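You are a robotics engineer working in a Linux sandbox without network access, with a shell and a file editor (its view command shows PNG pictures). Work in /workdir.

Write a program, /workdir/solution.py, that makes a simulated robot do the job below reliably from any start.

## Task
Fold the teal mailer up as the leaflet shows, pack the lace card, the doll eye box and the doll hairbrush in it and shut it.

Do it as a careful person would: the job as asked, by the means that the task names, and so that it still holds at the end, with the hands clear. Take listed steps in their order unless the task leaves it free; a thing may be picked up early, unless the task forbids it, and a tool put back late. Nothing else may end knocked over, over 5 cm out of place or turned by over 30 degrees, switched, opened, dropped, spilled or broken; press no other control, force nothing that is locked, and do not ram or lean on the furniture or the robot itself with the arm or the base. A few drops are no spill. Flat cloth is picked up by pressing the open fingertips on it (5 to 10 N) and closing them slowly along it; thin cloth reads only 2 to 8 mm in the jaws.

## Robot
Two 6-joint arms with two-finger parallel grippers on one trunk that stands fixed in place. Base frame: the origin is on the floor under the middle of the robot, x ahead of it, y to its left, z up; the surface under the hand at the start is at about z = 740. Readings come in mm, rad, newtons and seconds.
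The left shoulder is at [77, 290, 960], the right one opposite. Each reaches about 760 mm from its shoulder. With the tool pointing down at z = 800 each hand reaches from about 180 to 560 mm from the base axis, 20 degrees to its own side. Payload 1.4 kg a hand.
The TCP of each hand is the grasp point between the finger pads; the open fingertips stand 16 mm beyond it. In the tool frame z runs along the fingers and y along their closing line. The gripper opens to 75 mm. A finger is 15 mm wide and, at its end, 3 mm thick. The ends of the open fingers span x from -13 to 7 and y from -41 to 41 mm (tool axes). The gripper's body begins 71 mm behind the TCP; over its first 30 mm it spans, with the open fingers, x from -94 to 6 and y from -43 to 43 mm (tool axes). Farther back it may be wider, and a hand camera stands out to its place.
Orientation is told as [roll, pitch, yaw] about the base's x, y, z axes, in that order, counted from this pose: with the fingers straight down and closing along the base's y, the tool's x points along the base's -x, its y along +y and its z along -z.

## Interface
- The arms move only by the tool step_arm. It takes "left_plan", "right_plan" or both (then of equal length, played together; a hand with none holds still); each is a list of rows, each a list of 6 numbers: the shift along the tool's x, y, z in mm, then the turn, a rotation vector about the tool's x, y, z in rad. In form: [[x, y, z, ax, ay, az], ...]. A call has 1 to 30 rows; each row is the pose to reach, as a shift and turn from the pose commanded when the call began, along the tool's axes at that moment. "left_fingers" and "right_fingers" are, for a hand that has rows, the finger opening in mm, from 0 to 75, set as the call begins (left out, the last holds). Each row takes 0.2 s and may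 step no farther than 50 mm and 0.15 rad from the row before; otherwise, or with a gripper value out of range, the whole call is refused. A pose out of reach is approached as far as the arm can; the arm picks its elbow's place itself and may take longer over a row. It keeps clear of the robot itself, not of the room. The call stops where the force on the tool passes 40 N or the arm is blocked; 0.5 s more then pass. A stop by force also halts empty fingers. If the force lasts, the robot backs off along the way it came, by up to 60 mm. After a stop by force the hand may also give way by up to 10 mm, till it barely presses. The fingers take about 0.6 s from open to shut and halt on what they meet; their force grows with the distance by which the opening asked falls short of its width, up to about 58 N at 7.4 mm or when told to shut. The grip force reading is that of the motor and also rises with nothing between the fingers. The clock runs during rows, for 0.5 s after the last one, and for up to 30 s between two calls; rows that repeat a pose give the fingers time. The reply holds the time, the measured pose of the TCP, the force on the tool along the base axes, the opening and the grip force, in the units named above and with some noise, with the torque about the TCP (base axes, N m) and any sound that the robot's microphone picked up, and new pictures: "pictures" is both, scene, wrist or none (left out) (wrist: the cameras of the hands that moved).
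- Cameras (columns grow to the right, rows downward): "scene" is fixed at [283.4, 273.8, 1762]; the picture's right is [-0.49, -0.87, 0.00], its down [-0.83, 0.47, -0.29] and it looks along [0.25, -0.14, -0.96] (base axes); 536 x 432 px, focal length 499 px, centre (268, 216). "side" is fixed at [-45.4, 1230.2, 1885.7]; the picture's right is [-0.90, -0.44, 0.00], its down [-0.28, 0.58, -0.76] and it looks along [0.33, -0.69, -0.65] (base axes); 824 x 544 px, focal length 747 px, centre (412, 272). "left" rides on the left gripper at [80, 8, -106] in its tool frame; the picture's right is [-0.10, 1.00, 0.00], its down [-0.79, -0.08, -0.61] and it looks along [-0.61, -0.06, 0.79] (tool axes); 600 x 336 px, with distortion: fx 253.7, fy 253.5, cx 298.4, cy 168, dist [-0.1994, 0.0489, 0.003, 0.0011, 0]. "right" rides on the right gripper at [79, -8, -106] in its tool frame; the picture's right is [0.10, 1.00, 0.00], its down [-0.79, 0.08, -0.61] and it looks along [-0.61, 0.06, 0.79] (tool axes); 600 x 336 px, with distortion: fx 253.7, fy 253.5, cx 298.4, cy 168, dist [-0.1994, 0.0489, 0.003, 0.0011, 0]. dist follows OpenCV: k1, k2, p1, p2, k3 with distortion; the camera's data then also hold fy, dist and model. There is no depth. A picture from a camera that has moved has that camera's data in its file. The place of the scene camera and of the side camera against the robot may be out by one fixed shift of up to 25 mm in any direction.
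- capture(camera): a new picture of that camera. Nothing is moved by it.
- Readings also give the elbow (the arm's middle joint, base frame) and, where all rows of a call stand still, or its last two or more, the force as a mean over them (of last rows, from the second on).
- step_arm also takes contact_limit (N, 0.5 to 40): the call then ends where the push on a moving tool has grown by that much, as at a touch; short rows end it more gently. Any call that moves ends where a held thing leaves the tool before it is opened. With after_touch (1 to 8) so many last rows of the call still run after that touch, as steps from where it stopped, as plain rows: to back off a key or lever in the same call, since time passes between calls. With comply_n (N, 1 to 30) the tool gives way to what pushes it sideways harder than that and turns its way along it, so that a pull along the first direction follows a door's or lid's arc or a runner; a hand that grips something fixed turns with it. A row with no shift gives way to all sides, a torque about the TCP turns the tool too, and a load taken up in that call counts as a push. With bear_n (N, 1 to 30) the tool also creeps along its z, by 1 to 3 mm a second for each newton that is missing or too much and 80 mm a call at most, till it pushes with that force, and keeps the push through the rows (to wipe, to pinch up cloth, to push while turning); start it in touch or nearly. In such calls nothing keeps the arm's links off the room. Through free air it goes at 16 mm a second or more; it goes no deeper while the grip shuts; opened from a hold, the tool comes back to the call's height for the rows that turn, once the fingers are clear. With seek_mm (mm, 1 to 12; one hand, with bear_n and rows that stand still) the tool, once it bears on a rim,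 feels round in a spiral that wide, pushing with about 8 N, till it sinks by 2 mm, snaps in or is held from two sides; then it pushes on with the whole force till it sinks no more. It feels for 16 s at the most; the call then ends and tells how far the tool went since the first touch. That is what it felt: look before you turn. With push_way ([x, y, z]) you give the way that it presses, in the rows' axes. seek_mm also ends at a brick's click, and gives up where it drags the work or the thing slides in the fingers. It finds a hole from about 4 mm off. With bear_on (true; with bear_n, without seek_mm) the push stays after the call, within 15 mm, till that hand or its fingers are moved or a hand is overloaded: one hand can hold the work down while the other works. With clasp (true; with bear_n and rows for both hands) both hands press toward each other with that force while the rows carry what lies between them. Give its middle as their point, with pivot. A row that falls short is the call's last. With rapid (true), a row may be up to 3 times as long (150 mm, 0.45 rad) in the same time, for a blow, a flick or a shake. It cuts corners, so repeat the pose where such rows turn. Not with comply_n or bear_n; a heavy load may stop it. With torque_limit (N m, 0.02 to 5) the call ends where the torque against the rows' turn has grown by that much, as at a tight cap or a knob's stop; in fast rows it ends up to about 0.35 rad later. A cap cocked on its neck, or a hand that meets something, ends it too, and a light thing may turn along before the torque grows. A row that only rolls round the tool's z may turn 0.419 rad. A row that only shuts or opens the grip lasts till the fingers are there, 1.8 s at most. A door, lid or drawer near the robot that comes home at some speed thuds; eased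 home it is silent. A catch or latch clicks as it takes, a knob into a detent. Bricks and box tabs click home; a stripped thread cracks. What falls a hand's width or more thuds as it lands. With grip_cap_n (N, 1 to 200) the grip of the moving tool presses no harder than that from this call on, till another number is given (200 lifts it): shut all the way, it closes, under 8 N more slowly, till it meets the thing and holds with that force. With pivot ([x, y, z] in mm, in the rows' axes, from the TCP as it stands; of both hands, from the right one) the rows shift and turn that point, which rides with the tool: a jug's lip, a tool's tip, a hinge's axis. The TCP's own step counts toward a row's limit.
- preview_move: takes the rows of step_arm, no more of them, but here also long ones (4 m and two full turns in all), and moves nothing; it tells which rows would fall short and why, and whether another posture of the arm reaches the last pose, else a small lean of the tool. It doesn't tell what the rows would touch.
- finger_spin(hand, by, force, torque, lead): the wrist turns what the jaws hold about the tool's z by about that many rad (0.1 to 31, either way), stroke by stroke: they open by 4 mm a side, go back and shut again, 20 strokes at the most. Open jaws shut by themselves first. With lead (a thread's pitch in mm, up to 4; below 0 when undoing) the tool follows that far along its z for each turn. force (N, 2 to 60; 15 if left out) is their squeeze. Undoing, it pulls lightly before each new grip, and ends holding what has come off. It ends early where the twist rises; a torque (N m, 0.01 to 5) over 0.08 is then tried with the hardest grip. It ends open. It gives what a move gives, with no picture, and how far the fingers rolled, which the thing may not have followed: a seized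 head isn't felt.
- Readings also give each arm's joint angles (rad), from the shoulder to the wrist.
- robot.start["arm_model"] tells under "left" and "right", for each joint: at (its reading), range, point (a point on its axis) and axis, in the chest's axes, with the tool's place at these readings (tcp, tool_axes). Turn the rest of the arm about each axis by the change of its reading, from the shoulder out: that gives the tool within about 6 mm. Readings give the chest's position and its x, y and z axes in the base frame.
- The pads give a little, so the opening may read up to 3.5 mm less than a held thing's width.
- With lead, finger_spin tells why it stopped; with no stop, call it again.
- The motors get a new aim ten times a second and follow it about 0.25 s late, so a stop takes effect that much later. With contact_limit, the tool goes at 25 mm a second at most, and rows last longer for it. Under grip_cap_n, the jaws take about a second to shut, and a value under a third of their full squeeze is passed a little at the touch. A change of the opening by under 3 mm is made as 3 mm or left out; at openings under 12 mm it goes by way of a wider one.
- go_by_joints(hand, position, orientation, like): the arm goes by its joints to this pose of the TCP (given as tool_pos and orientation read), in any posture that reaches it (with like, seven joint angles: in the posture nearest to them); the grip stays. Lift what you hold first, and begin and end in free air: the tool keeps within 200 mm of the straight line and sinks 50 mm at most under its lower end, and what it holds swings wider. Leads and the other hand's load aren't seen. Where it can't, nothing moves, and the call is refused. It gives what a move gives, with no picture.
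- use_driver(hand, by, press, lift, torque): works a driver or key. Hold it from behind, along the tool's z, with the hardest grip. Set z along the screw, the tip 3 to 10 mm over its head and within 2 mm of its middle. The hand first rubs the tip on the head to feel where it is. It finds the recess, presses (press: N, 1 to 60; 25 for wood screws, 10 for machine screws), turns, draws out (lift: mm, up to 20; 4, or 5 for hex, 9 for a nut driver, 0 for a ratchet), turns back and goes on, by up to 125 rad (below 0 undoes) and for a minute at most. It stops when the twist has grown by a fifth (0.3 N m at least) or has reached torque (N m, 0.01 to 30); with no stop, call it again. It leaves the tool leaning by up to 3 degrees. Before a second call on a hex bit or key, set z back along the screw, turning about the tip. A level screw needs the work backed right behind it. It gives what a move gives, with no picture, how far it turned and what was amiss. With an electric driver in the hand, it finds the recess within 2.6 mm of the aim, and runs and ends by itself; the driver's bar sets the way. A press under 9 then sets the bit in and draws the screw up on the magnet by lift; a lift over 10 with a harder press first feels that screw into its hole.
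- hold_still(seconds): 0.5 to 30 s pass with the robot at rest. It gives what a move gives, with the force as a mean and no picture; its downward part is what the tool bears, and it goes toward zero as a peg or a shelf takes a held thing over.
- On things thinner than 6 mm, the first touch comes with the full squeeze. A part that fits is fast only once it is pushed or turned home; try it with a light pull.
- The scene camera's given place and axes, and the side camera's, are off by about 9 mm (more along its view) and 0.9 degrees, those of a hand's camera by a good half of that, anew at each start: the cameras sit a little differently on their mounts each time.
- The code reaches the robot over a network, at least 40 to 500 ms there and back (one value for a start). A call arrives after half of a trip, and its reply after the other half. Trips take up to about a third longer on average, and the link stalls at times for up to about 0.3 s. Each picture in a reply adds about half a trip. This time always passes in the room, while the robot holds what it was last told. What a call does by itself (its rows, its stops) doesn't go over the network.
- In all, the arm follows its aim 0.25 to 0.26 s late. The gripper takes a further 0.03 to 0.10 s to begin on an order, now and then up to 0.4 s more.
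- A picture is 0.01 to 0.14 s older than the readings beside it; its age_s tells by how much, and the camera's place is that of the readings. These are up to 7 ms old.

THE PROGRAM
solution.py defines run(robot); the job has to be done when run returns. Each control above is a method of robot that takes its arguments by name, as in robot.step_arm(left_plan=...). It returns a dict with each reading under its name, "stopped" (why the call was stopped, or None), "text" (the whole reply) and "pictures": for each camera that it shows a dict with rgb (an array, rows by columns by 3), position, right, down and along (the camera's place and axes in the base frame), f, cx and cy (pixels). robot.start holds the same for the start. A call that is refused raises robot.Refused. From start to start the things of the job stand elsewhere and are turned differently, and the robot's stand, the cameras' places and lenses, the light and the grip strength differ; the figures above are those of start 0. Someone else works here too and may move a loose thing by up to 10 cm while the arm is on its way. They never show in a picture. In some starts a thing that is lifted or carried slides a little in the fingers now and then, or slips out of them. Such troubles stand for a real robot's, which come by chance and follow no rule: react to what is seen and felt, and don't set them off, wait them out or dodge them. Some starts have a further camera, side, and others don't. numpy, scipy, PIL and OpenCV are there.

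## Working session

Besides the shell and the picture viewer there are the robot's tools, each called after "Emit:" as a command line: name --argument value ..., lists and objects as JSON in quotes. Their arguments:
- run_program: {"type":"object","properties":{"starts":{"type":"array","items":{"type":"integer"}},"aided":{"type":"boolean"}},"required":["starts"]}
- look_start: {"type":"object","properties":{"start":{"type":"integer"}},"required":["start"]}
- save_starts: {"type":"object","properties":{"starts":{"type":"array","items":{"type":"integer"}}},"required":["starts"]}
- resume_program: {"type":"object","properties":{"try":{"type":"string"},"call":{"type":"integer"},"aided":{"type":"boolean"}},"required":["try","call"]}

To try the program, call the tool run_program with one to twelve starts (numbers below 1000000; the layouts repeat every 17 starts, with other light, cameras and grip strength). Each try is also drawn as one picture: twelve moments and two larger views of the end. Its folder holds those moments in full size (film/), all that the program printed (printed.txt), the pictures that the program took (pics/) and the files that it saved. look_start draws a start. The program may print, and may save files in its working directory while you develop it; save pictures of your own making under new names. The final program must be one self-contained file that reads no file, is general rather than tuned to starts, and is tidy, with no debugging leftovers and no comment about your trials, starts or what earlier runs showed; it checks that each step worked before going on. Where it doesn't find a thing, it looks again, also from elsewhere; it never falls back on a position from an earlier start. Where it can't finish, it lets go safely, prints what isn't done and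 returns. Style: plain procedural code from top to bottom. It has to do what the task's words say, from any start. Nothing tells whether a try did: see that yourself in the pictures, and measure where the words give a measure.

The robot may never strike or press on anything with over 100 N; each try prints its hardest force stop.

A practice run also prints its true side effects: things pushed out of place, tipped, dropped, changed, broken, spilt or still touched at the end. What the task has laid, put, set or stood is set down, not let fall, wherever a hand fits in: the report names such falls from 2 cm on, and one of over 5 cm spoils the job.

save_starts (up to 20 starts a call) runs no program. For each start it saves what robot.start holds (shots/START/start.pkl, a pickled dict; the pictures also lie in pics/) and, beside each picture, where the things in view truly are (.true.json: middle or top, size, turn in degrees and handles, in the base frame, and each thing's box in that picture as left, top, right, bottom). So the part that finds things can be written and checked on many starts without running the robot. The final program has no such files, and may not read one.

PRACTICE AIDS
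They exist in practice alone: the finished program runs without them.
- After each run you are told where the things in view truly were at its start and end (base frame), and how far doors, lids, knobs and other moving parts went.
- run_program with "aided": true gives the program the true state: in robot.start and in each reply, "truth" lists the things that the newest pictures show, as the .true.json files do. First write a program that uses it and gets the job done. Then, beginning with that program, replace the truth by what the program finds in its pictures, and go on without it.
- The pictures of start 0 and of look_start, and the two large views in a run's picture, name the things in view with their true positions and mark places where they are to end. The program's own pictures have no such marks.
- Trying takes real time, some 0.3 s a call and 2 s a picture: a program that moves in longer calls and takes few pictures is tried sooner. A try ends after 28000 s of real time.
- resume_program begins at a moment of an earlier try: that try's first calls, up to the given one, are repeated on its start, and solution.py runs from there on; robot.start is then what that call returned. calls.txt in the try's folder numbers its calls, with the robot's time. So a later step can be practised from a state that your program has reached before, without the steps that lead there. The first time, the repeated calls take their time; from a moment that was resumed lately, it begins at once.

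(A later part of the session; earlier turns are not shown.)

```bash
cd /workdir && cat src/i_sides.py src/l_run.py
```

```text
# ---------------------------------------------------------------- the ears and the side walls

def rolled(side, outer, bend):
    """The pose of an inner wall with the outer wall at one angle and the two creases above it bent by another in all."""
    top = np.interp(bend, (20, 40, 125, 180), (0, 8, 11, 90))
    angles = {f"{side} outer": outer, f"{side} top": top, f"{side} inner": bend - top}
    return panel_poses(refolded(angles))[f"{side} inner"], angles


def side_bend(side):
    return S.mailer.angles[f"{side} top"] + S.mailer.angles[f"{side} inner"]


def side_pose(side, outer, bend, lean, opening, reach, u=-12, pitch=27):
    """The pose of a hand whose inner fingertip bears on an inner wall, reach mm from its end."""
    s, M = SIDES[side], rolled(side, outer, bend)[0]
    R = turn(way(0, -np.radians(pitch * np.interp(outer, (20, 90), (0.1, 1))))) @ aimed(-90 * s, lean, 180)
    if outer + bend < 66:
        point = apply(M, (u, 248.2 * s, 0)) + reach * leaning(bearing(-90 * s), 24) + way(0, 2.5 * s, -2)
    else:
        point = apply(M, (u, (248.2 - reach) * s, np.interp(bend, (90, 150), (-3.5, 0))))
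    return tip_at(R, point + R[:, 1] * np.sign(R[:, 1] @ way(0, s, -1)) * opening / 2)


def raising_steps(side):
    """(outer, bend, lean, opening, reach) on the way from behind an inner wall to astride the upright side.

    The fingers open while the hand still moves inward: a finger that drew back would pull the side down again.
    """
    start, rest = S.mailer.angles[f"{side} outer"], side_bend(side)
    reach = np.clip((73 * np.sin(np.radians(start)) + 70 * np.sin(np.radians(start + rest)) - 7) / np.cos(np.radians(24)), 10, 20)
    steps, opening = [(start, rest, 34, 0, reach)], 0
    for outer, bend, lean in ((3, 0, 34), (8, 0, 34), (14, 0, 34), (21, 0, 34), (30, 40, 34), (38, 43, 34), (46, 45, 34), (54, 46, 34),
                              (62, 47, 34), (70, 48, 33), (77, 49, 30), (84, 50, 26), (90, 53, 22), (90, 62, 14), (90, 71, 7), (90, 80, 7)):
        if outer > start + 2:
            opening, reach = min(opening + 10.5 * (outer > 35), 75), min(reach + 2, 20)
            steps.append((outer, max(bend, rest + np.interp(outer - start, (0, 3, 8, 21), (0, 4, 8, 15))), lean, opening, reach))
    return steps + [(90, 89, 6, 75, 17), (90, 99, 5, 70, 14), (90, 110, 4, 63, 12)]


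def ear_pull(hand, opening, height, v=95):
    return resting(slanted(0, -12 * SIDES[hand], 90 * SIDES[hand]), spot(0, v * SIDES[hand], height), opening)


def hold_floor(hand):
    """Presses the floor down, out of the way of the other hand at work on its own side."""
    if hand == "left":
        press_down(hand, aimed(-40, 17, 171), spot(-19, 27, CARD))
    else:
        press_down(hand, aimed(45, 20, 194), spot(-8, -29, CARD))


# How the hand slants (see slanted) while it sweeps an ear: with the ear open, half way and far in.
EAR_SLANTS = {"left front ear": vec([(24, -39, 92), (27, -44, 135), (-2, -29, 99)]),
              "left back ear": vec([(1, -51, 156), (27, -39, 226), (30, -41, 258)]),
              "right front ear": vec([(26, 32, -89), (26, 46, -140), (-12, 37, -96)]),
              "right back ear": vec([(5, 53, -157), (23, 39, -226), (29, 43, -249)])}


def fold_ear(side, wall):
    s, name = SIDES[side], f"{side} {wall} ear"
    point = (73.5 if wall == "back" else -73.5, s * 136.5, -4)

    def attitude_at(angle):
        return slanted(*[np.interp(angle, (10, 85, 165), column) for column in EAR_SLANTS[name].T])

    def pose_at(angle):
        return tip_at(attitude_at(angle), apply(panel_at(name, angle), point) + UP * np.interp(angle, (-45, -10), (8, 0)))

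    slide_blank(WALLS_PLACE, 10)
    hold_floor(other(side))
    travel(side, raised(pose_at(-38), way(0, 22 * s, 24)), 0)
    follow(side, [pose_at(-38), pose_at(-22)], step=8)
    angles = (-8, 4, 16, 30, 48, 68, 90, 110, 128, 144, 156, 165)
    sweep(side, name, point, attitude_at, angles, [(0, 0, np.interp(a, (0, 100, 165), (0.6, 1, 2.4))) for a in angles], (1, 1, 2.5))
    follow(side, [pose_at(a) for a in (150, 130, 110, 90, 70)], step=12)
    S.mailer.angles[name] = 88
    lift_off(other(side))


def lead_side(side, steps, push, most):
    for outer, bend, lean, opening, reach in steps:
        guide(side, [side_pose(side, outer, bend, lean, opening, reach)], rolled(side, outer, bend)[0][:3, :3], push, most, fingers=opening, slack=15)
        S.mailer.angles.update(rolled(side, outer, bend)[1])


def raise_side(side):
    steps = raising_steps(side)
    first = side_pose(side, *steps[0])
    start = raised(first, way(0, (6.5 + 0.4 * steps[0][4]) * SIDES[side]))
    travel(side, raised(start, 28 * UP), 0)
    follow(side, [start, first], step=6)
    lead_side(side, steps[1:], (0, 0, 1.7), (1, 3, 3))


def raise_side_again(side):
    """Takes a side that has sprung back between the fingers and stands it up."""
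    outer = S.mailer.angles[f"{side} outer"]
    first = side_pose(side, outer, 108, 92 - outer, 68, 24)
    travel(side, raised(first, -np.interp(side_bend(side), (45, 110), (68, 40)) * first[:3, 2] + 10 * UP), 68)
    follow(side, [first], step=6)
    steps = [(angle, 108, 92 - angle, 48, 24) for angle in np.linspace(outer, 91, 7)]
    lead_side(side, steps + [(91, 114, 2, 49, 21), (90, 120, 3, 52, 16)], (0, 0, 0.3), (1, 3, 1))


def pull_walls_up(hand):
    """Presses on the top edges of both ears of the hand's own side and draws them together, which stands their walls up."""
    travel(hand, ear_pull(hand, 75, 100), 75)
    follow(hand, [ear_pull(hand, 75, 79)], step=8)
    follow(hand, [ear_pull(hand, 75, 73)] * 2, step=3, push=[0 * UP, -3 * UP])
    for t in np.r_[np.linspace(0.1, 1, 10), 1]:
        guide(hand, [ear_pull(hand, 75 - 40 * t, 73 - 10 * t, 95)], np.eye(3), -(4 + 12 * t) * UP, (3, 3, 0), fingers=75 - 40 * t)
    S.mailer.angles.update(front=86, back=86)


def release_ears(hand):
    """Swings the ears under the fingertips back in before it leaves them."""
    for v in (95, 91, 87, 84, 84):
        guide(hand, [ear_pull(hand, 35, 62, v)], np.eye(3), way(0, -1.5 * SIDES[hand], -8), (3, 3, 0))
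    lift_off(hand, 40)


PALM = vec(8, 0, -68)


def astride(side, v, z):
    return tip_at(slanted(33, 0, 180), spot(14, v * SIDES[side], z))


def latch_side(side):
    """Presses a side's top down with the palm while the fingers close gently on its two walls, till the tabs click."""
    def press(force, **options):
        follow(side, [astride(side, 94.5, max(fingertip(side)[2] - TABLE, 11))], push=-force * UP, **{"rest": 3, **options})

    arm, S.clicks = S.arms[side], 0
    for step in ((90, 122, 3, 55, 13, -4, 29), (90, 130, 2, 51, 12, 4, 31), (90, 140, 1, 45, 12, 12, 33)):
        guide(side, [side_pose(side, *step)], rolled(side, *step[:2])[0][:3, :3], (0, 0, 1.5), (2, 3, 4), fingers=step[3])
    guide(side, [astride(side, 79, 30), astride(side, 81, 25)], np.eye(3), -UP, (2, 2, 3))
    follow(side, [astride(side, 94, 20)], step=3, fingers=15, rest=6, push=-2 * UP)
    if S.reply[side + "_grip_width"] > 21:
        raise Trouble(f"the {side} inner wall is jammed")
    arm.contact = PALM
    for light in (9, 15, 5):
        press(light, fingers=15, grip_cap_n=200)
        for squeeze in (3, 7, 13):
            if S.reply[side + "_grip_width"] > 10.3:
                press(light, fingers=0, grip_cap_n=squeeze, rest=8)
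        for force in (16, 19, 22, 24, 26):
            if S.clicks < 2:
                press(force, grip_cap_n=3)
        if S.clicks >= 2:
            break
    press(22, fingers=15, grip_cap_n=200)
    press(25)
    follow(side, [astride(side, 94.5, 14)])
    arm.contact = TIP
    follow(side, [astride(side, 94.5, 16)], fingers=26)
    follow(side, [astride(side, 94.5, 16), raised(astride(side, 94.5, 92), way(-36, 0))], step=12)
    S.mailer.angles.update(side_angles(side, *((90, 180) if S.clicks else (51, 115))))


def fold_side(side):
    if side == "left":
        slide_blank(WALLS_PLACE, 11)
    else:
        slide_box(WALLS_PLACE)
    hold_floor(other(side))
    if side_bend(side) < 44:
        raise_side(side)
    else:
        raise_side_again(side)
    if side == "left":
        lift_off("right")
        pull_walls_up("right")
        latch_side(side)
        release_ears("right")
    else:
        latch_side(side)
        lift_off("left", 90)


# ---------------------------------------------------------------- the job

def fold(names, least, step, *arguments):
    """Repeats a step till the pictures show these folds at so many degrees or more."""
    for tries_left in range(4, -1, -1):
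        if min(S.mailer.angles[name] for name in names) >= least:
            return
        if not tries_left:
            raise Trouble(f"the mailer's {names[0]} would not fold")
        try:
            step(*arguments)
        except Trouble as trouble:
            back_off(trouble)
        look(names)


def do_job():
    for name in CREASES:
        fold([name], 11, crease, name)
    fold(["back"], 66, fold_back_wall)
    fold(["front"], 66, fold_front_wall)
    for side, wall in product(("right", "left"), ("front", "back")):
        fold([f"{side} {wall} ear"], 72, fold_ear, side, wall)
    for side in HANDS:
        fold([f"{side} outer"], 80, fold_side, side)
    for name in LOOKS:
        if name not in S.packed:
            pack(name)
    for side in HANDS:
        fold([f"{side} wing"], 82, fold_wing, side)
    fold(["tuck"], 50, bend_tuck)
    fold(["lid"], 83, shut_lid)


def run(robot):
    begin(robot)
    try:
        get_ready()
        do_job()
    except Trouble as trouble:
        back_off(trouble)
        print("Not finished:", trouble)
```

```bash
cd /workdir && cat src/a_math.py src/b_arm.py src/c_mailer.py
```

```text
"""Folds a roll-end mailer with two arms, packs three things in it and shuts it.

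Lengths are in mm and poses are 4 x 4 matrices in the world frame, in which the table top is z = TABLE.
"""
import re
from itertools import product
from types import SimpleNamespace

import cv2
import numpy as np
from scipy.ndimage import map_coordinates
from scipy.sparse.csgraph import dijkstra
from scipy.spatial.distance import cdist
from scipy.spatial.transform import Rotation

TABLE = 740.0
HANDS = ("left", "right")
S = SimpleNamespace()


class Trouble(Exception):
    """A step has gone wrong."""


# ---------------------------------------------------------------- geometry

DOWN = np.diag([-1.0, 1.0, -1.0])
UP = np.array([0.0, 0.0, 1.0])


def vec(*x):
    return np.array(x[0] if len(x) == 1 else x, float)


def unit(v):
    v = np.asarray(v, float)
    return v / (np.linalg.norm(v, axis=-1, keepdims=True) + 1e-12)


def turn(rotvec):
    return cv2.Rodrigues(np.asarray(rotvec, float))[0]


def rotvec_of(R):
    return Rotation.from_matrix(R).as_rotvec()


def frame(R, p):
    M = np.eye(4)
    M[:3, :3], M[:3, 3] = R, p
    return M


def inverse(M):
    return frame(M[:3, :3].T, -M[:3, :3].T @ M[:3, 3])


def apply(M, X):
    return np.asarray(X, float) @ M[:3, :3].T + M[:3, 3]


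def nudge(x):
    """The pose of a shift x[:3] and a turn x[3:6]."""
    return frame(turn(x[3:6]), x[:3])


def twist_of(M):
    return np.r_[M[:3, 3], rotvec_of(M[:3, :3])]


def on_table(x, y, yaw, z=TABLE):
    return frame(turn([0, 0, yaw]), [x, y, z])


def raised(pose, shift):
    return frame(pose[:3, :3], pose[:3, 3] + shift)


def squared_up(R):
    u, _, v = np.linalg.svd(R)
    return u @ v


def wrap(angle, period=2 * np.pi):
    return (angle + period / 2) % period - period / 2


def jacobian(f, x, steps):
    r = f(x)
    return r, np.stack([(f(x + np.eye(len(x))[i] * s) - r) / s for i, s in enumerate(steps)], 1)


# ---------------------------------------------------------------- the arms' model

JOINTS, ELBOW = [0, 1, 3, 4, 5, 6], 2
CHEST = vec(0, 0, 960)
TIP = vec(-0.7, 0, 16)
STIFFNESS = vec(80, 80, 80, 10, 10, 10)
FRICTION = vec(4, 14.5, 11, 9, 7, 8) / 1000
# With the command much farther ahead of the tool than this, the robot takes the arm for blocked.
MOST_LEAD = 92.0
# What is estimated for an arm, as (expected, spread): joint offsets, flex under weight (rad per N m),
# backlash, the place of its base and the place of its camera on the mount.
ARM_GUESS = np.r_[np.zeros(6), vec(0, 0.75, 2.5, 9, 9, 0) / 1000, vec(3, 1.2, 1, 0.8, 1.6, 0.7) / 1000, np.zeros(12)]
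ARM_SPREAD = np.r_[vec(8, 12, 12, 40, 30, 45) / 1000, vec(0.01, 0.5, 1, 3, 5, 0.01) / 1000, np.full(6, 0.001),
                   [12, 4, 2.5, 0.002, 0.002, 0.002], [4, 4, 8, 0.007, 0.007, 0.007]]


def read_pose(reply, hand):
    return frame(Rotation.from_euler("xyz", reply[hand + "_orientation"]).as_matrix() @ DOWN, reply[hand + "_tool_pos"])


def camera_pose(picture):
    return frame(squared_up(vec([picture["right"], picture["down"], picture["along"]]).T), picture["position"])


def make_arm(start, hand):
    model = start["arm_model"][hand]
    arm = SimpleNamespace(
        at=vec(model["at"])[JOINTS], limits=vec(model["range"])[JOINTS], axes=unit(vec(model["axis"])[JOINTS]),
        points=vec(model["point"])[JOINTS] + CHEST, home=frame(squared_up(vec(model["tool_axes"]).T), model["tcp"] + CHEST),
        mount=inverse(read_pose(start, hand)) @ camera_pose(start["pictures"][hand]),
        errors=ARM_GUESS.copy(), commanded=read_pose(start, hand), opening=start[hand + "_grip_width"])
    arm.usable = arm.limits.copy()
    arm.usable[ELBOW, 0] = np.radians(21)
    arm.q, arm.aim, arm.way, arm.push = arm.at.copy(), arm.at.copy(), np.zeros(6), np.zeros(3)
    arm.extra, arm.contact, arm.load, arm.lost = np.zeros(3), TIP, np.zeros((0, 3)), True
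    return arm


def forward(arm, q):
    """The TCP's pose as the motors read it, with each joint's axis and a point on it."""
    M, axes, points = np.eye(4), np.zeros((6, 3)), np.zeros((6, 3))
    for i in range(6):
        axes[i], points[i] = M[:3, :3] @ arm.axes[i], M[:3, :3] @ arm.points[i] + M[:3, 3]
        R = turn(arm.axes[i] * (q[i] - arm.at[i]))
        M = M @ frame(R, arm.points[i] - R @ arm.points[i])
    return M @ arm.home, axes, points


def solve_joints(arm, goal, q):
    """Joint angles near q for a pose as the motors read it, and how far they miss it."""
    weights, q = vec(1, 1, 1, 200, 200, 200), np.array(q)
    for _ in range(60):
        M, axes, points = forward(arm, q)
        miss = np.r_[goal[:3, 3] - M[:3, 3], rotvec_of(goal[:3, :3] @ M[:3, :3].T)] * weights
        if np.linalg.norm(miss) < 0.02:
            break
        Jm = np.vstack([np.cross(axes, M[:3, 3] - points).T, axes.T]) * weights[:, None]
        step = np.linalg.solve(Jm.T @ Jm + 20 * np.eye(6), Jm.T @ miss)
        q = np.clip(q + step * min(1, 0.4 / (abs(step).max() + 1e-12)), *arm.limits.T)
    return q, np.linalg.norm(miss)


def weight_torques(arm, q):
    M, axes, points = forward(arm, q)
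    links = [(1.47, 2, points[1:3].mean(0)), (0.98, 3, points[2:4].mean(0)), (0.47, 4, points[3:5].mean(0)),
             (0.4, 5, points[5]), (0.7, 6, apply(M, [-44, 0, -90]))]
    lever = np.stack([axes[:, 1], -axes[:, 0], np.zeros(6)], 1)
    torques = np.zeros(6)
    for mass, n, middle in links:
        torques[:n] += 9.81e-3 * mass * ((middle - points[:n]) * lever[:n]).sum(1)
    return torques


def base_pose(arm, errors, stand):
    foot = frame(np.eye(3), arm.points[0])
    chest = frame(np.eye(3), CHEST)
    return chest @ nudge(stand) @ inverse(chest) @ foot @ nudge(errors[18:24]) @ inverse(foot)


def link_angles(errors, q, way, torques):
    return q + errors[:6] + errors[6:12] * torques - errors[12:18] * way


def true_pose(hand):
    """Where the TCP really is, by the last readings."""
    arm = S.arms[hand]
    q = link_angles(arm.errors, arm.q, arm.way, weight_torques(arm, arm.q))
    return base_pose(arm, arm.errors, S.stand) @ forward(arm, q)[0]


def true_mount(arm):
    return arm.mount @ nudge(arm.errors[24:30])


def motor_angles(hand, goal, near):
    """The motor angles, backlash aside, that bring the TCP to a true pose, and how far they miss it."""
    arm = S.arms[hand]
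    seed = np.clip(near, *arm.usable.T) + arm.errors[:6]
    q, miss = solve_joints(arm, inverse(base_pose(arm, arm.errors, S.stand)) @ goal, seed)
    q = q - arm.errors[:6] - arm.errors[6:12] * weight_torques(arm, q)
    return q, miss + 200 * np.abs(q - np.clip(q, *arm.usable.T)).sum()


# ---------------------------------------------------------------- moving

def call(name, **arguments):
    """Runs a control of the robot and keeps its readings."""
    try:
        reply = getattr(S.robot, name)(**arguments)
    except S.robot.Refused as refusal:
        raise Trouble(f"{name} was refused: {refusal}") from None
    if "left_tool_pos" in reply:
        S.reply = reply
        S.clicks += reply["text"].count("click")
        for hand, arm in S.arms.items():
            arm.q = solve_joints(arm, read_pose(reply, hand), vec(reply[hand + "_joint angles"])[JOINTS])[0]
            arm.way = np.clip((arm.aim - arm.q) / (0.5 * FRICTION), -1, 1)
    return reply


def between(A, B, step, angle=0.1):
    """Even poses from A (left out) to B."""
    w, d = rotvec_of(B[:3, :3] @ A[:3, :3].T), B[:3, 3] - A[:3, 3]
    n = int(max(1, np.ceil(np.linalg.norm(d) / step), np.ceil(np.linalg.norm(w) / angle)))
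    return [frame(turn(w * i / n) @ A[:3, :3], A[:3, 3] + d * i / n) for i in range(1, n + 1)]


def lose_command(*hands):
    """Notes that the robot has changed the commanded poses; they are near the measured ones."""
    for hand in hands:
        arm = S.arms[hand]
        arm.commanded, arm.aim, arm.lost = read_pose(S.reply, hand), arm.q.copy(), True


def send(aims, fingers=None, **options):
    """Plays lists of motor aims, one list a hand, in as many calls as they need.

    Card that comes free between the fingers ends a call; unless a thing is being carried, the rest is then played on.
    """
    rows = {hand: [] for hand in aims}
    for i in range(max(len(a) for a in aims.values())):
        legs = {hand: (rows[hand][-1] if i else (S.arms[hand].commanded, None), a[min(i, len(a) - 1)]) for hand, a in aims.items()}
        legs = {hand: (last[0], forward(S.arms[hand], aim)[0], aim) for hand, (last, aim) in legs.items()}
        n = max(len(between(A, B, 48, 0.145)) for A, B, _ in legs.values())
        for hand, (A, B, aim) in legs.items():
            w, d = rotvec_of(B[:3, :3] @ A[:3, :3].T), B[:3, 3] - A[:3, 3]
            rows[hand] += [(frame(turn(w * k / n) @ A[:3, :3], A[:3, 3] + d * k / n), aim) for k in range(1, n + 1)]
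    for first in range(0, len(next(iter(rows.values()))), 30):
        arguments = dict(options)
        for hand in aims:
            arm, part = S.arms[hand], rows[hand][first:first + 30]
            arguments[hand + "_plan"] = [twist_of(inverse(arm.commanded) @ pose).tolist() for pose, _ in part]
            arm.commanded, arm.aim = part[-1][0], solve_joints(arm, *part[-1])[0]
            if fingers and fingers.get(hand) is not None:
                arguments[hand + "_fingers"] = arm.opening = float(fingers[hand])
        reply = call("step_arm", **arguments)
        if reply["stopped"]:
            done = first + int((re.findall(r"row (\d+)", reply["stopped"]) or [1])[0]) - 1
            rest = {hand: [aim for _, aim in rows[hand][done:]] if hand in aims else [arm.aim] for hand, arm in S.arms.items()}
            lose_command(*HANDS)
            if "left the tool" in reply["stopped"] and not any(len(arm.load) for arm in S.arms.values()):
                return send(rest, fingers, **options)
            raise Trouble(reply["stopped"])
        for hand in aims:
            if f"{hand} hand out of reach" in reply["text"]:
                lose_command(hand)
                S.caution += 8
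                raise Trouble(f"the {hand} arm was held back")
    return reply


def aims_along(hand, path, pushes):
    """Motor aims that lead the TCP through true poses in spite of friction and backlash, exerting these forces."""
    arm = S.arms[hand]
    lash = arm.errors[12:18]
    before, way, aims = arm.q - lash * arm.way, arm.way.copy(), []
    for pose, force in zip(path, pushes):
        q, miss = motor_angles(hand, pose, before)
        if miss > 3:
            raise Trouble(f"the {hand} hand cannot reach {pose[:3, 3].round()}")
        way = np.clip(way + (q - before) / 0.0012, -1, 1)
        M, axes, points = forward(arm, q)
        levers = np.cross(axes, apply(M, arm.contact) - points)
        lead = levers @ force / 1000 / STIFFNESS
        lead *= MOST_LEAD / max(MOST_LEAD, np.linalg.norm(lead @ levers))
        aims.append(np.clip(q + way * (FRICTION + lash) + lead, *arm.usable.T))
        before = q
    arm.goal, arm.push = path[-1], pushes[-1]
    return aims


def rows_to(hand, poses, step, push):
    """Poses and forces, row by row, of straight lines through poses; push (N) is one force for all or one for each."""
    arm, path, pushes = S.arms[hand], [], []
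    last, last_force = arm.goal, arm.push
    for pose, force in zip(poses, np.broadcast_to(np.zeros(3) if push is None else push, (len(poses), 3))):
        leg = between(last, pose, step, min(0.13, 0.03 + step / 200))
        leg += [pose] * (int(np.linalg.norm(force - last_force) / 2) - len(leg))
        path += leg
        pushes += list(np.linspace(last_force, force, len(leg) + 1)[1:])
        last, last_force = pose, force
    return path, pushes


def follow(hand, poses, step=20, fingers=None, push=None, rest=1, **options):
    """Moves in straight lines through true poses, step mm to a row."""
    path, pushes = rows_to(hand, poses, step, push)
    return send({hand: aims_along(hand, path + path[-1:] * rest, pushes + pushes[-1:] * rest)}, {hand: fingers}, **options)


def settle(hand, within=0.8):
    """Works off what is left between the hand and its goal in free air."""
    arm = S.arms[hand]
    for _ in range(4):
        if np.linalg.norm(true_pose(hand)[:3, 3] - arm.goal[:3, 3]) < within:
            break
        short = motor_angles(hand, arm.goal, arm.q)[0] - (arm.q - arm.errors[12:18] * arm.way)
        pushing = np.sign(short) * (arm.aim - arm.q) > 0.5 * FRICTION
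        aim = np.where(pushing, arm.aim + short, arm.q + short + 0.85 * np.sign(short) * FRICTION)
        send({hand: [np.where(abs(short) > 0.001, aim, arm.aim)] * 2})


def jump(hand, pose):
    """Goes to a true pose by the joints, which also makes the commanded pose known."""
    arm = S.arms[hand]
    arm.aim = motor_angles(hand, pose, arm.q)[0]
    target = forward(arm, arm.aim)[0]
    angles = Rotation.from_matrix(target[:3, :3] @ DOWN).as_euler("xyz")
    call("go_by_joints", hand=hand, position=target[:3, 3].tolist(), orientation=angles.tolist(), like=np.insert(arm.aim, 2, 0).tolist())
    arm.commanded, arm.goal, arm.lost = target, pose, False


def fingertip(hand):
    return apply(true_pose(hand), TIP)


def guide(hand, poses, axes, pushes, most, step=8, fingers=None, slack=24):
    """Leads the fingertips through poses against a load, pushing harder where they trail, by slack mm at most.

    The pushes expected and the most that is added to them (N) are given along each pose's own axes.
    """
    arm, count = S.arms[hand], len(poses)
    for pose, R, push in zip(poses, np.broadcast_to(axes, (count, 3, 3)), np.broadcast_to(pushes, (count, 3))):
        follow(hand, [pose], step=step, fingers=fingers, push=R @ (push + arm.extra), rest=0)
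        lag = apply(pose, TIP) - fingertip(hand)
        if np.linalg.norm(lag) > slack:
            raise Trouble(f"the {hand} fingers are held up")
        M, joints, points = forward(arm, arm.q)
        levers = np.cross(joints, apply(M, TIP) - points)
        give = levers.T @ (levers / STIFFNESS[:, None]) / 1000
        more = 0.7 * np.linalg.solve(give + 1.5 * np.eye(3), lag)
        arm.extra = np.clip(arm.extra + R.T @ more, -vec(most), most)
# ---------------------------------------------------------------- the mailer's model
# The mailer's frame lies on the table under the middle of its floor: u runs to the lid, v to the left.

CARD = 2.8
HALF_DEPTH, HALF_WIDTH, WALL = 61.5, 98.0, 73.0
SIDES = {"left": 1, "right": -1}


def make_panels():
    """Each panel as it lies in the flat blank: its parent, a point on its crease, its way from there, its outline."""
    def both(half):
        return half + [(u, -v) for u, v in half[::-1]]

    ear = [(62.8, 94.5), (131.7, 94.5), (129.5, 127), (115.8, 151.5), (68, 151.5), (63.5, 149)]
    rows = [("floor", None, (0, 0), (1, 0), both([(-61.5, 98), (61.5, 98)])),
            ("front", "floor", (-61.5, 0), (-1, 0), both([(-61.5, 94.5), (-133.8, 94.5), (-133.8, 11), (-127, 8), (-123, 2)])),
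            ("back", "floor", (61.5, 0), (1, 0), both([(61.5, 94.5), (134.5, 94.5)])),
            ("lid", "back", (134.5, 0), (1, 0), both([(134.5, 87), (253, 87)])),
            ("tuck", "lid", (253, 0), (1, 0), both([(253, 81.8), (300.4, 81.6), (312.5, 76.1), (318.8, 64.2)]))]
    sided = [("front ear", "front", 94.5, [(-u, v) for u, v in ear]), ("back ear", "back", 94.5, ear),
             ("wing", "lid", 87, [(135.5, 87), (246, 87), (223.7, 149.9), (186.8, 149.9), (169.8, 138.1), (153.1, 123.1), (142, 107.4)]),
             ("outer", "floor", 98, [(-62.3, 98), (62.3, 98), (62.3, 171), (-62.3, 171)]),
             ("top", "{} outer", 171, [(-58.5, 171), (58.5, 171), (58.2, 178), (-58.2, 178)]),
             ("inner", "{} top", 178, [(-58.2, 178), (58.2, 178), (55.2, 248.2), (-55.2, 248.2)])]
    for side, s in SIDES.items():
        rows += [(f"{side} {name}", parent.format(side), (0, s * crease), (0, s), [(u, s * v) for u, v in outline])
                 for name, parent, crease, outline in sided]
    panels = {}
    for name, parent, crease, way, outline in rows:
        outline = vec(outline)
        if cv2.contourArea(outline.astype(np.float32), True) < 0:
            outline = outline[::-1]
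        panels[name] = SimpleNamespace(parent=parent, crease=vec(*crease, CARD / 2), axis=np.cross([*way, 0], UP), outline=outline)
    return panels


PANELS = make_panels()
FOLDS = list(PANELS)[1:]


def make_mailer(x, y, yaw):
    return SimpleNamespace(place=vec(x, y, yaw), angles=dict.fromkeys(FOLDS, 0.0))


def panel_poses(mailer):
    """For each panel, the pose that takes its points in the flat blank to the world. Angles are in degrees."""
    poses = {"floor": on_table(*mailer.place)}
    for name in FOLDS:
        panel = PANELS[name]
        R = turn(panel.axis * np.radians(mailer.angles[name]))
        poses[name] = poses[panel.parent] @ frame(R, panel.crease - R @ panel.crease)
    return poses


def inside(outline, points):
    a, b = outline, np.roll(outline, -1, 0)
    x, y = points[:, :1], points[:, 1:2]
    crossing = (a[:, 1] > y) != (b[:, 1] > y)
    return (crossing & (x < a[:, 0] + (y - a[:, 1]) * (b[:, 0] - a[:, 0]) / (b[:, 1] - a[:, 1] + 1e-12))).sum(1) % 2 == 1


def make_rims():
    """Points along the panels' outlines: (panel's number, place, outward normal, whether the card is cut there)."""
    rows = []
    for number, panel in enumerate(PANELS.values()):
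        for a, b in zip(panel.outline, np.roll(panel.outline, -1, 0)):
            length, (du, dv) = np.linalg.norm(b - a), unit(b - a)
            if length > 10:
                rows += [(number, *(a + (b - a) * t / length), 0, dv, -du, 0) for t in np.linspace(3, length - 3, int(length / 5))]
    rows = vec(rows)
    joined = sum(inside(panel.outline, rows[:, 1:3] + 0.3 * rows[:, 4:6]) for panel in PANELS.values())
    return rows[:, 0].astype(int), rows[:, 1:4], rows[:, 4:7], joined == 0


RIM_PANEL, RIM_POINT, RIM_NORMAL, RIM_CUT = make_rims()


def carried_by(name):
    """A panel and all that hang on it."""
    return [name] + [n for child in FOLDS if PANELS[child].parent == name for n in carried_by(child)]


def refolded(angles, mailer=None):
    mailer = mailer or S.mailer
    return SimpleNamespace(place=mailer.place, angles={**mailer.angles, **angles})


def ray_hits(poses, eye, points):
    """For rays from the eye through the points: the share of the way at which each meets each panel (else inf)."""
    shares = np.full((len(points), len(PANELS)), np.inf)
    for number, (name, panel) in enumerate(PANELS.items()):
        back = inverse(poses[name])
        e, p = apply(back, eye), apply(back, points)
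        face = CARD if e[2] > CARD / 2 else 0.0
        share = (e[2] - face) / (e[2] - p[:, 2] + 1e-12)
        hit = (share > 0) & inside(panel.outline, e + share[:, None] * (p - e))
        shares[hit, number] = share[hit]
    return shares
```

```bash
cd /workdir && cat src/f_hand.py src/f_look.py src/g_fold.py
```

```text
# ---------------------------------------------------------------- keeping clear

def make_hand_balls():
    """Balls that fill the hand (tool frame): middle, radius and the sign with which each follows the opening."""
    balls = []
    for z, back, thick in ((14, -7.5, 3.3), (6, -10, 4), (-4, -17, 5), (-15, -27, 7), (-28, -39, 11), (-44, -55, 19), (-62, -90, 20)):
        for x in np.linspace(back + thick / 2, 8 - thick / 2, 2 + int((8 - back) / max(thick, 9))):
            balls += [(x, s * thick / 2, z, thick / 2, s) for s in (-1, 1)]
    balls += [(x, y, -86, 16, 0) for x in np.linspace(-80, -8, 4) for y in np.linspace(-31, 31, 4)]
    balls += [(-44, 0, z, 32, 0) for z in (-115, -140, -166)] + [(-82, 0, -112, 16, 0)]
    balls += [(x, 0, z, 8, 0) for x, z in ((0, -120), (20, -119), (40, -118), (60, -117))] + [(88, 0, -113, 22, 0)]
    return vec(balls)


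HAND_BALLS = make_hand_balls()
THING_BALL = 10.0
PLATFORM = (vec(-300, -430, 815), vec(150, 430, 892), 0)


def make_panel_sides():
    """For each panel, the lines (normal, distance) around it."""
    sides = np.zeros((len(PANELS), 8, 3))
    for number, panel in enumerate(PANELS.values()):
        hull = cv2.convexHull(panel.outline.astype(np.float32))[:, 0].astype(float)
        normals = unit(np.roll(hull, -1, 0) - hull)[:, ::-1] * (1, -1)
        sides[number] = np.c_[normals, (normals * hull).sum(1)][np.arange(8) % len(hull)]
    return sides


PANEL_SIDES = make_panel_sides()


def arm_balls(hand, q, opening):
    """The middles and radii of balls that fill a hand and its arm at these motor angles."""
    arm = S.arms[hand]
    M, axes, points = forward(arm, link_angles(arm.errors, q, 0, weight_torques(arm, q)))
    middles = apply(M, np.vstack([HAND_BALLS[:, :3] + np.outer(HAND_BALLS[:, 4], (0, opening / 2, 0)), arm.load]))
    along = unit(points[3] - points[2])
    over = np.cross(along, axes[2])
    bend = points[2] + 60 * (0.97 * over + 0.24 * along) * np.sign(np.dot(over, points[2] - points[1]) + 1e-9)
    links = [(points[4] + 25 * axes[4], 38), (points[3], 38), ((points[3] + points[4]) / 2, 36), (points[2], 50)]
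    links += [(bend + t * (points[3] - bend), 36) for t in np.linspace(0, 0.8, 5)]
    links += [(points[1] + t * (points[2] - points[1]), 45) for t in (0.3, 0.55, 0.8)]
    middles = np.vstack([middles, [p for p, _ in links]])
    return apply(base_pose(arm, arm.errors, S.stand), middles), np.r_[HAND_BALLS[:, 3], [THING_BALL] * len(arm.load), [r for _, r in links]]


def panel_gaps(poses, middles, radii):
    """The gap between each panel and each ball."""
    local = np.einsum("pji,pnj->pni", poses[:, :3, :3], middles - poses[:, None, :3, 3])
    beside = (np.einsum("pki,pni->pnk", PANEL_SIDES[..., :2], local[..., :2]) - PANEL_SIDES[:, None, :, 2]).max(2)
    return np.hypot(np.maximum(beside, 0), np.maximum(abs(local[..., 2] - CARD / 2) - CARD / 2, 0)) - radii


def box_gaps(box, middles, radii):
    """The gap between each ball and a box (low corner, high corner, thickness of a rounded skin)."""
    return np.linalg.norm(middles - np.clip(middles, box[0], box[1]), axis=1) - box[2] - radii


def guarded_balls(hand, aim):
    """Balls along an arm's commanded pose, as large as the robot keeps clear of its other arm."""
    M, _, points = forward(S.arms[hand], aim)
    middles = np.vstack([np.linspace(points[2], points[3], 7), np.linspace(points[3], points[4], 3)[1:],
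                         np.linspace(points[5], apply(M, [-44, 0, -70]), 3)])
    return middles, np.r_[[66] * 7, [48] * 5]


def balls_gap(a, b):
    return (cdist(a[0], b[0]) - a[1][:, None] - b[1]).min()


def other(hand):
    return HANDS[1 - HANDS.index(hand)]


def thing_balls(name, place):
    """The middles of balls that fill a thing where it lies."""
    half = vec(SIZES[name]) / 2 - THING_BALL + 1
    return apply(on_table(*place), [(u, v, 8) for u in np.linspace(-half[0], half[0], 5) for v in (-half[1], half[1])])


def things_gap(middles, radii, but=None):
    gaps = [(cdist(thing_balls(name, place), middles) - radii).min() for name, place in S.things.items() if name != but]
    return min(gaps, default=np.inf) - THING_BALL


def surroundings(hand, target=None):
    """A function that tells how much room a hand and its arm have at given motor angles and opening.

    With a thing as their target, the fingers may touch that and the table.
    """
    poses, mate = vec(list(panel_poses(S.mailer).values())), S.arms[other(hand)]
    mate_balls, mate_guard = arm_balls(other(hand), mate.q, mate.opening), guarded_balls(other(hand), mate.aim)
    first = (HAND_BALLS[:, 2] > -35).sum() if target else 0

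    def room(q, opening):
        middles, radii = arm_balls(hand, q, opening)
        gaps = [(middles[:, 2] - TABLE - radii)[first:].min(), panel_gaps(poses, middles, radii).min(), things_gap(middles, radii, target),
                balls_gap((middles, radii), mate_balls) - 10, balls_gap(guarded_balls(hand, q), mate_guard) + 10,
                box_gaps(PLATFORM, middles[:-3], radii[:-3]).min() - 21]
        return min(gaps + [box_gaps(box, middles, radii).min() for box in S.obstacles])
    return room


def joint_line(a, b):
    count = int(np.ceil(max(abs(b - a) / vec(0.07, 0.07, 0.08, 0.12, 0.12, 0.14)))) + 1
    return list(np.linspace(a, b, count + 1)[1:])


def posture(hand, pose):
    """The motor angles for a true pose, or None where it is out of reach."""
    arm = S.arms[hand]
    heading = arm.axes[0, 2] * np.arctan2(*(apply(pose, [-44, 0, -166]) - arm.points[0])[1::-1])
    for seed in (arm.q, *[vec(heading, 0.5, 1.6, 0.6, 1.57, roll) for roll in (0, 1.5, -1.5)]):
        q, miss = motor_angles(hand, pose, seed)
        if miss < 1:
            return q
    return None


def find_way(hand, ends, opening, margin):
    """Motor angles on a way between two ends (motor angles, pose) that keeps a margin from everything, or None."""
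    room, random, stops = surroundings(hand), np.random.default_rng(S.caution), [q for q, _ in ends]
    slack = [(q, room(q, opening)) for q in stops]

    def link(a, b):
        clear = all(room(q, opening) > min([margin] + [gap - 2 + margin * abs(q - e).max() for e, gap in slack]) for q in joint_line(a, b))
        return clear * (1e-3 + np.linalg.norm(b - a))

    links = vec([[0, link(*stops)], [0, 0]])
    for attempt in range(70):
        lengths, previous = dijkstra(links, directed=False, indices=0, return_predecessors=True)
        if np.isfinite(lengths[1]):
            aims, at = [], 1
            while at:
                aims, at = joint_line(stops[previous[at]], stops[at]) + aims, previous[at]
            return aims
        q, pose = ends[attempt % 2]
        stop = motor_angles(hand, raised(pose, random.normal(0, 40, 3) + (UP - pose[:3, 2]) * random.uniform(0, 120)), q)[0]
        if attempt % 5 == 4:
            stop = stop + (motor_angles(hand, PARKED[hand], stops[0])[0] - stop) * random.uniform(0.3, 1, 6)
        stop = np.clip(stop, *(S.arms[hand].usable + (0.15, -0.15)).T)
        if room(stop, opening) > margin:
            links = np.pad(links, (0, 1))
            for i in {0, 1, *np.argsort([np.linalg.norm(s - stop) for s in stops])[:6].tolist()}:
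                links[i, -1] = link(stops[i], stop)
            stops.append(stop)
    return None


def travel(hand, pose, fingers=None):
    """Takes a hand through free air to a true pose, by a detour where the direct way is too tight.

    The other hand makes way if it is idle. Fingers close only half way there, so that they catch nothing they have just left.
    """
    arm, end = S.arms[hand], posture(hand, pose)
    if end is None:
        raise Trouble(f"the {hand} hand cannot reach {pose[:3, 3].round()}")
    mate = other(hand)
    guard = guarded_balls(mate, S.arms[mate].aim)
    in_way = min(balls_gap(guarded_balls(hand, q), guard) for q in np.linspace(arm.q, end, 6)[1:]) < 35 + S.caution
    if in_way and fingertip(mate)[2] > TABLE + 200 and not len(S.arms[mate].load) and pose is not PARKED[hand]:
        travel(mate, PARKED[mate])
    for margin in sorted({22 + S.caution, 22, 15, 9}, reverse=True):
        aims = find_way(hand, [(arm.q, true_pose(hand)), (end, pose)], max(fingers or 0, arm.opening), margin)
        if aims:
            aims += [end + np.sign(end - ([arm.q] + aims)[-2]) * (FRICTION + arm.errors[12:18])] * 2
            arm.goal, arm.push, arm.extra = pose, np.zeros(3), np.zeros(3)
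            if fingers is not None and fingers < arm.opening - 10 and fingertip(hand)[2] < TABLE + 200:
                send({hand: aims[:len(aims) // 2]})
                aims = aims[len(aims) // 2:]
            return send({hand: aims}, {hand: fingers})
    raise Trouble(f"the {hand} hand finds no free way to {pose[:3, 3].round()}")


# ---------------------------------------------------------------- placing the fingertips

def attitude(pointing, camera_side):
    """The tool's axes for fingers that point one way, with the hand's camera (tool x) toward another."""
    z = unit(pointing)
    x = unit(camera_side - z * np.dot(camera_side, z))
    return vec([x, np.cross(z, x), z]).T


def leaning(way, degrees):
    """Pointing down, and by so many degrees along a level way."""
    return unit(way) * np.sin(np.radians(degrees)) - UP * np.cos(np.radians(degrees))


def tip_at(R, point, tip=TIP):
    return frame(R, vec(point) - R @ tip)
# ---------------------------------------------------------------- looking

# Where the right hand looks down on the table from: x, y, its camera's bearing and its lean away from that.
LOOKOUTS = [(410, -10, 90, -5), (420, -170, 90, -5), (400, -340, -90, -5), (330, -120, 180, 0), (450, -150, 200, 15)]


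def high_pose(x, y, camera, lean, height):
    toward = turn([0, 0, np.radians(camera)])[:, 0]
    return tip_at(attitude(leaning(-toward, lean), toward), (x, y, TABLE + height))


def has_room(hand, pose):
    q = posture(hand, pose)
    return q is not None and surroundings(hand)(q, 0) > 28


def views_from(hand, lookouts):
    views = []
    for pose in [high_pose(*lookout, 210) for lookout in lookouts]:
        if has_room(hand, pose):
            travel(hand, pose, 0)
            call("hold_still", seconds=0.5)
            views.append(take_view(hand))
    return views


def stand_by(*hands):
    """Takes hands to where they are out of the way and their cameras see the mailer."""
    for hand in hands:
        s = SIDES[hand]
        points = np.linspace(S.mailer.place[:2] + (-40, 160 * s), (300, 260 * s), 4)
        poses = [high_pose(*point, camera * s, 10, 230) for point in points for camera in (70, 95)]
        travel(hand, next((pose for pose in poses if has_room(hand, pose)), PARKED[hand]), 0)
        if S.arms[hand].lost:
            jump(hand, S.arms[hand].goal)


def look(changed=(), hands=HANDS):
    """Reads the mailer's place and folds, of which some may have changed; searches for it if need be. Gives the views."""
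    for _ in range(3):
        try:
            stand_by(*hands)
        except Trouble as trouble:
            if hands != HANDS:
                raise
            back_off(trouble)
            continue
        call("hold_still", seconds=0.5)
        views, known = [take_view(name) for name in (*hands, "scene")], S.mailer
        results = [(read_mailer(views, changed), S.mailer)]
        for view in views[::-1]:
            if results[-1][0] > 0.8:
                break
            S.mailer = refolded({}, known)
            S.mailer.place = search_mailer(view, known.place[2] + np.radians(np.arange(-45, 46, 3)))[0]
            results.append((read_mailer(views, changed), S.mailer))
        share, S.mailer = max(results, key=lambda result: result[0])
        if share > 0.7:
            return views
        changed = FOLDS
    raise Trouble("the mailer could not be made out")


def make_sure(hand):
    """Checks from close by that the mailer is still where it was last seen."""
    view = take_view(hand)
    found, expected = rim_counts([view], [view.camera], S.mailer, PANELS, 6)
    if found.sum() < 0.45 * expected.sum() - 10:
        raise Trouble("the mailer is not where it was")


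def find_things(names, views=()):
    """Finds things in these views, or else from one lookout after the other."""
    missing, lookouts = list(names), list(LOOKOUTS)
    while missing:
        for name in list(missing):
            fits = [locate_thing(view, name, vec(S.station[0] + 30, -160), 310) for view in views]
            fit, place = max(fits, key=lambda result: result[0], default=(0, None))
            if fit > SURE:
                S.things[name] = place
                missing.remove(name)
        if missing and not lookouts:
            raise Trouble(f"the {missing[0]} was not found")
        if missing:
            views = views_from("right", [lookouts.pop(0)])


def withdraw(hand):
    """Stops a hand pressing; it lets go of the card, or puts a thing back where it took it, and rises."""
    arm, width = S.arms[hand], S.reply[hand + "_grip_width"]
    arm.goal, arm.push, arm.extra, arm.contact = true_pose(hand), np.zeros(3), np.zeros(3), TIP
    if len(arm.load) and width > 5:
        return put_on_table(*S.taken)
    arm.load = np.zeros((0, 3))
    if fingertip(hand)[2] < TABLE + 215:
        inward = unit((arm.points[0] - fingertip(hand)) * (1, 1, 0)) * (arm.q[ELBOW] < 0.9)
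        send({hand: [arm.q] * 4}, {hand: min(width + 20 * (width > arm.opening + 1), 75)}, grip_cap_n=200)
        follow(hand, [raised(arm.goal, 25 * UP - 25 * arm.goal[:3, 2] + 15 * inward)], step=10)


def back_off(trouble):
    print("Backing off:", trouble)
    for hand in HANDS:
        for _ in range(2):
            try:
                withdraw(hand)
                break
            except Trouble as more:
                print("Backing off:", more)


# ---------------------------------------------------------------- working on the mailer

def spot(u, v, z):
    """A point given in the mailer's frame."""
    return apply(on_table(*S.mailer.place), [u, v, z])


def way(u, v, z=0.0):
    """A direction given in the mailer's frame."""
    return on_table(*S.mailer.place)[:3, :3] @ vec(u, v, z)


def bearing(degrees):
    """A level direction, counted from the mailer's u toward its v."""
    return way(np.cos(np.radians(degrees)), np.sin(np.radians(degrees)))


def aimed(heading, lean, camera):
    """The tool's axes for fingers that lean toward one bearing with the camera toward another."""
    return attitude(leaning(bearing(heading), lean), bearing(camera))


def slanted(along, across, camera):
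    """The tool's axes for fingers that lean by so many degrees toward the mailer's u and v."""
    return attitude(way(*np.tan(np.radians([along, across])), -1), bearing(camera))


def resting(R, point, opening=0.0):
    """The pose in which the middle of the fingertips is over a point and their lowest corner as high as it."""
    corners = vec([(x, y, 0) for x in (-6.8, 6.7) for y in (-opening / 2 - 3.3, opening / 2 + 3.3)]) @ R.T
    return tip_at(R, point - UP * corners[:, 2].min())


def press_down(hand, R, point, opening=0.0, force=12.0):
    """Sets the fingertips on a point and leaves them pressing there."""
    pose = resting(R, point, opening)
    travel(hand, raised(pose, 28 * UP), opening)
    make_sure(hand)
    follow(hand, [raised(pose, 6 * UP)], step=8)
    follow(hand, [pose, pose], step=2, push=[0 * UP, -force * UP])


def lift_off(hand, height=28):
    pose = tip_at(S.arms[hand].goal[:3, :3], fingertip(hand))
    follow(hand, [pose, raised(pose, height * UP)], step=12)


def drag_path(hand, goal):
    """Poses in which a hand's fingertips slide the blank to a place by its own outer wall, or None where it has no room.

    They go a little beyond the place, as they slip on the card.
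    """
    s, room = SIDES[hand], surroundings(hand)
    points = vec([apply(on_table(*place), (0, 145 * s, CARD)) for place in np.linspace(S.mailer.place, goal, 8)])
    shift = points[-1] - points[0]
    points += np.outer(np.linspace(0, 1, 8), unit(shift)) * min(0.45 * np.linalg.norm(shift), 10)
    for camera in (90 * s, -90 * s, 130, -130, 180):
        path = [resting(aimed(0, 0, camera), point) for point in points]
        postures = [posture(hand, pose) for pose in (raised(path[0], 8 * UP), raised(path[0], 30 * UP), raised(path[-1], 30 * UP))]
        if all(q is not None for q in postures) and room(postures[0], 0) > 4:
            if min(box_gaps(PLATFORM, *arm_balls(hand, q, 0))[:-3].min() for q in postures) > 45:
                return path
    return None


def drag(goal, force=6.0):
    """Slides the blank toward a place under the fingertips of both hands; with one hand alone, it is not turned."""
    paths = {hand: drag_path(hand, goal) for hand in HANDS}
    if None in paths.values():
        goal = vec(*goal[:2], S.mailer.place[2])
        paths = {hand: drag_path(hand, goal) for hand in HANDS}
    paths, aims = {hand: path for hand, path in paths.items() if path}, {}
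    if not paths:
        raise Trouble("neither hand gets at the blank")
    for hand, path in paths.items():
        press_down(hand, path[0][:3, :3], apply(path[0], TIP), force=force)
    step = max(np.linalg.norm(path[1] - path[0]) for path in paths.values())
    for hand, path in paths.items():
        rows = [pose for A, B in zip(path, path[1:]) for pose in between(A, B, np.linalg.norm(B - A) / np.ceil(step / 7) + 1e-3)]
        pushes = [force * (0.45 * unit(path[-1][:3, 3] - path[0][:3, 3]) - UP)] * (len(rows) + 5)
        aims[hand] = aims_along(hand, rows[:1] * 2 + rows + rows[-1:] * 3, pushes)
    send(aims)
    S.mailer.place = S.mailer.place + 0.8 * (goal - S.mailer.place)
    for hand in paths:
        lift_off(hand)


def panel_at(name, angle):
    """A panel's pose with its own fold at another angle."""
    return panel_poses(refolded({name: angle}))[name]


def sweep(hand, name, point, attitudes, angles, pushes, most):
    """Leads the fingertips round a crease with a point of its panel; forces are along the flat blank's axes."""
    poses = [panel_at(name, angle) for angle in angles]
    guide(hand, [tip_at(attitudes(angle), apply(M, point)) for angle, M in zip(angles, poses)], [M[:3, :3] for M in poses], pushes, most)
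    S.mailer.angles[name] = angles[-1]


def rub_up(hand, name, point, attitudes, end):
    """Raises a flap by friction: shut fingers, set down beside a point of its edge, bear on it and carry it round its crease."""
    panel, start = PANELS[name], S.mailer.angles[name]
    outward = np.cross(UP, panel.axis)
    angles = np.linspace(start, end, 2 + int((end - start) / 7))
    poses = [panel_at(name, angle) for angle in angles]
    edge, out = apply(poses[0], (*point, 0)), way(*outward)

    def at(place, angle=start):
        return resting(attitudes(angle), place + 3.3 * out - (edge[2] - TABLE) * UP)

    travel(hand, at(edge + 11 * out + 28 * UP), 0)
    follow(hand, [at(edge + 10 * out + 7 * UP)], step=10)
    firm = np.interp(angles, (0, 60, 90), (8, 8, 8) if start < 4 else (5.5, 2, 1))
    follow(hand, [at(edge + 7 * out), at(edge), at(edge)], step=2, push=[-UP, -1.5 * UP, -firm[0] * out - 1.5 * UP])
    guide(hand, [at(apply(M, (*point, 0)), angle) for angle, M in zip(angles[1:], poses[1:])], [M[:3, :3] for M in poses[1:]],
          [1.5 * UP - f * outward for f in firm[1:]], abs(panel.axis) + 2.5 * UP)
    S.mailer.angles[name] = end


def bear(hand, *forces):
    """Presses with one force after the other, from wherever the fingertips have got to."""
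    for force in forces:
        follow(hand, [tip_at(S.arms[hand].goal[:3, :3], fingertip(hand))], step=8, push=force)


def turned(pose, point, rotation):
    """A pose turned about a point by a rotation vector."""
    R = turn(rotation)
    return frame(R, point - R @ point) @ pose


def pinch_poses(name, point, R, span, angles):
    """Poses of a hand with one fingertip beside a flap's edge and the other on its crease, as it tilts about that."""
    axis = way(*PANELS[name].axis)
    out = np.cross(UP, axis)
    middle = spot(*point, 0) - out * (span / 2 - 1.5)
    start = turned(resting(R, middle, span + 5), middle + out * span / 2, -axis * CARD / span)
    return [turned(start, middle - out * (span / 2 + 3) + CARD * UP, axis * np.radians(angle)) for angle in angles]


def pinch_up(hand, name, point, R, end, span):
    """Raises a flat flap: pinches it between its edge and its crease and tilts the hand."""
    poses = pinch_poses(name, point, R, span, np.r_[0, 0.3, np.linspace(6, end, 8), 0.62 * end])
    travel(hand, raised(poses[0], 28 * UP), span + 5)
    make_sure(hand)
    follow(hand, [raised(poses[0], 6 * UP)], step=8)
    settle(hand)
    follow(hand, poses[:2], step=2, push=[0 * UP, -15 * UP])
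    follow(hand, poses[1:2], push=-15 * UP, fingers=0, rest=8, grip_cap_n=9)
    follow(hand, poses[2:-1], step=14, push=-13 * UP)
    held = S.reply[hand + "_grip_width"] > span - 14
    follow(hand, poses[-1:], step=14, push=-8 * UP)
    follow(hand, poses[-1:], push=-8 * UP, fingers=75, rest=1, grip_cap_n=200)
    follow(hand, [poses[-1], raised(poses[-1], -30 * poses[-1][:3, 2])], step=12)
    S.mailer.angles[name] = (0.57 * end - 7) * held
```

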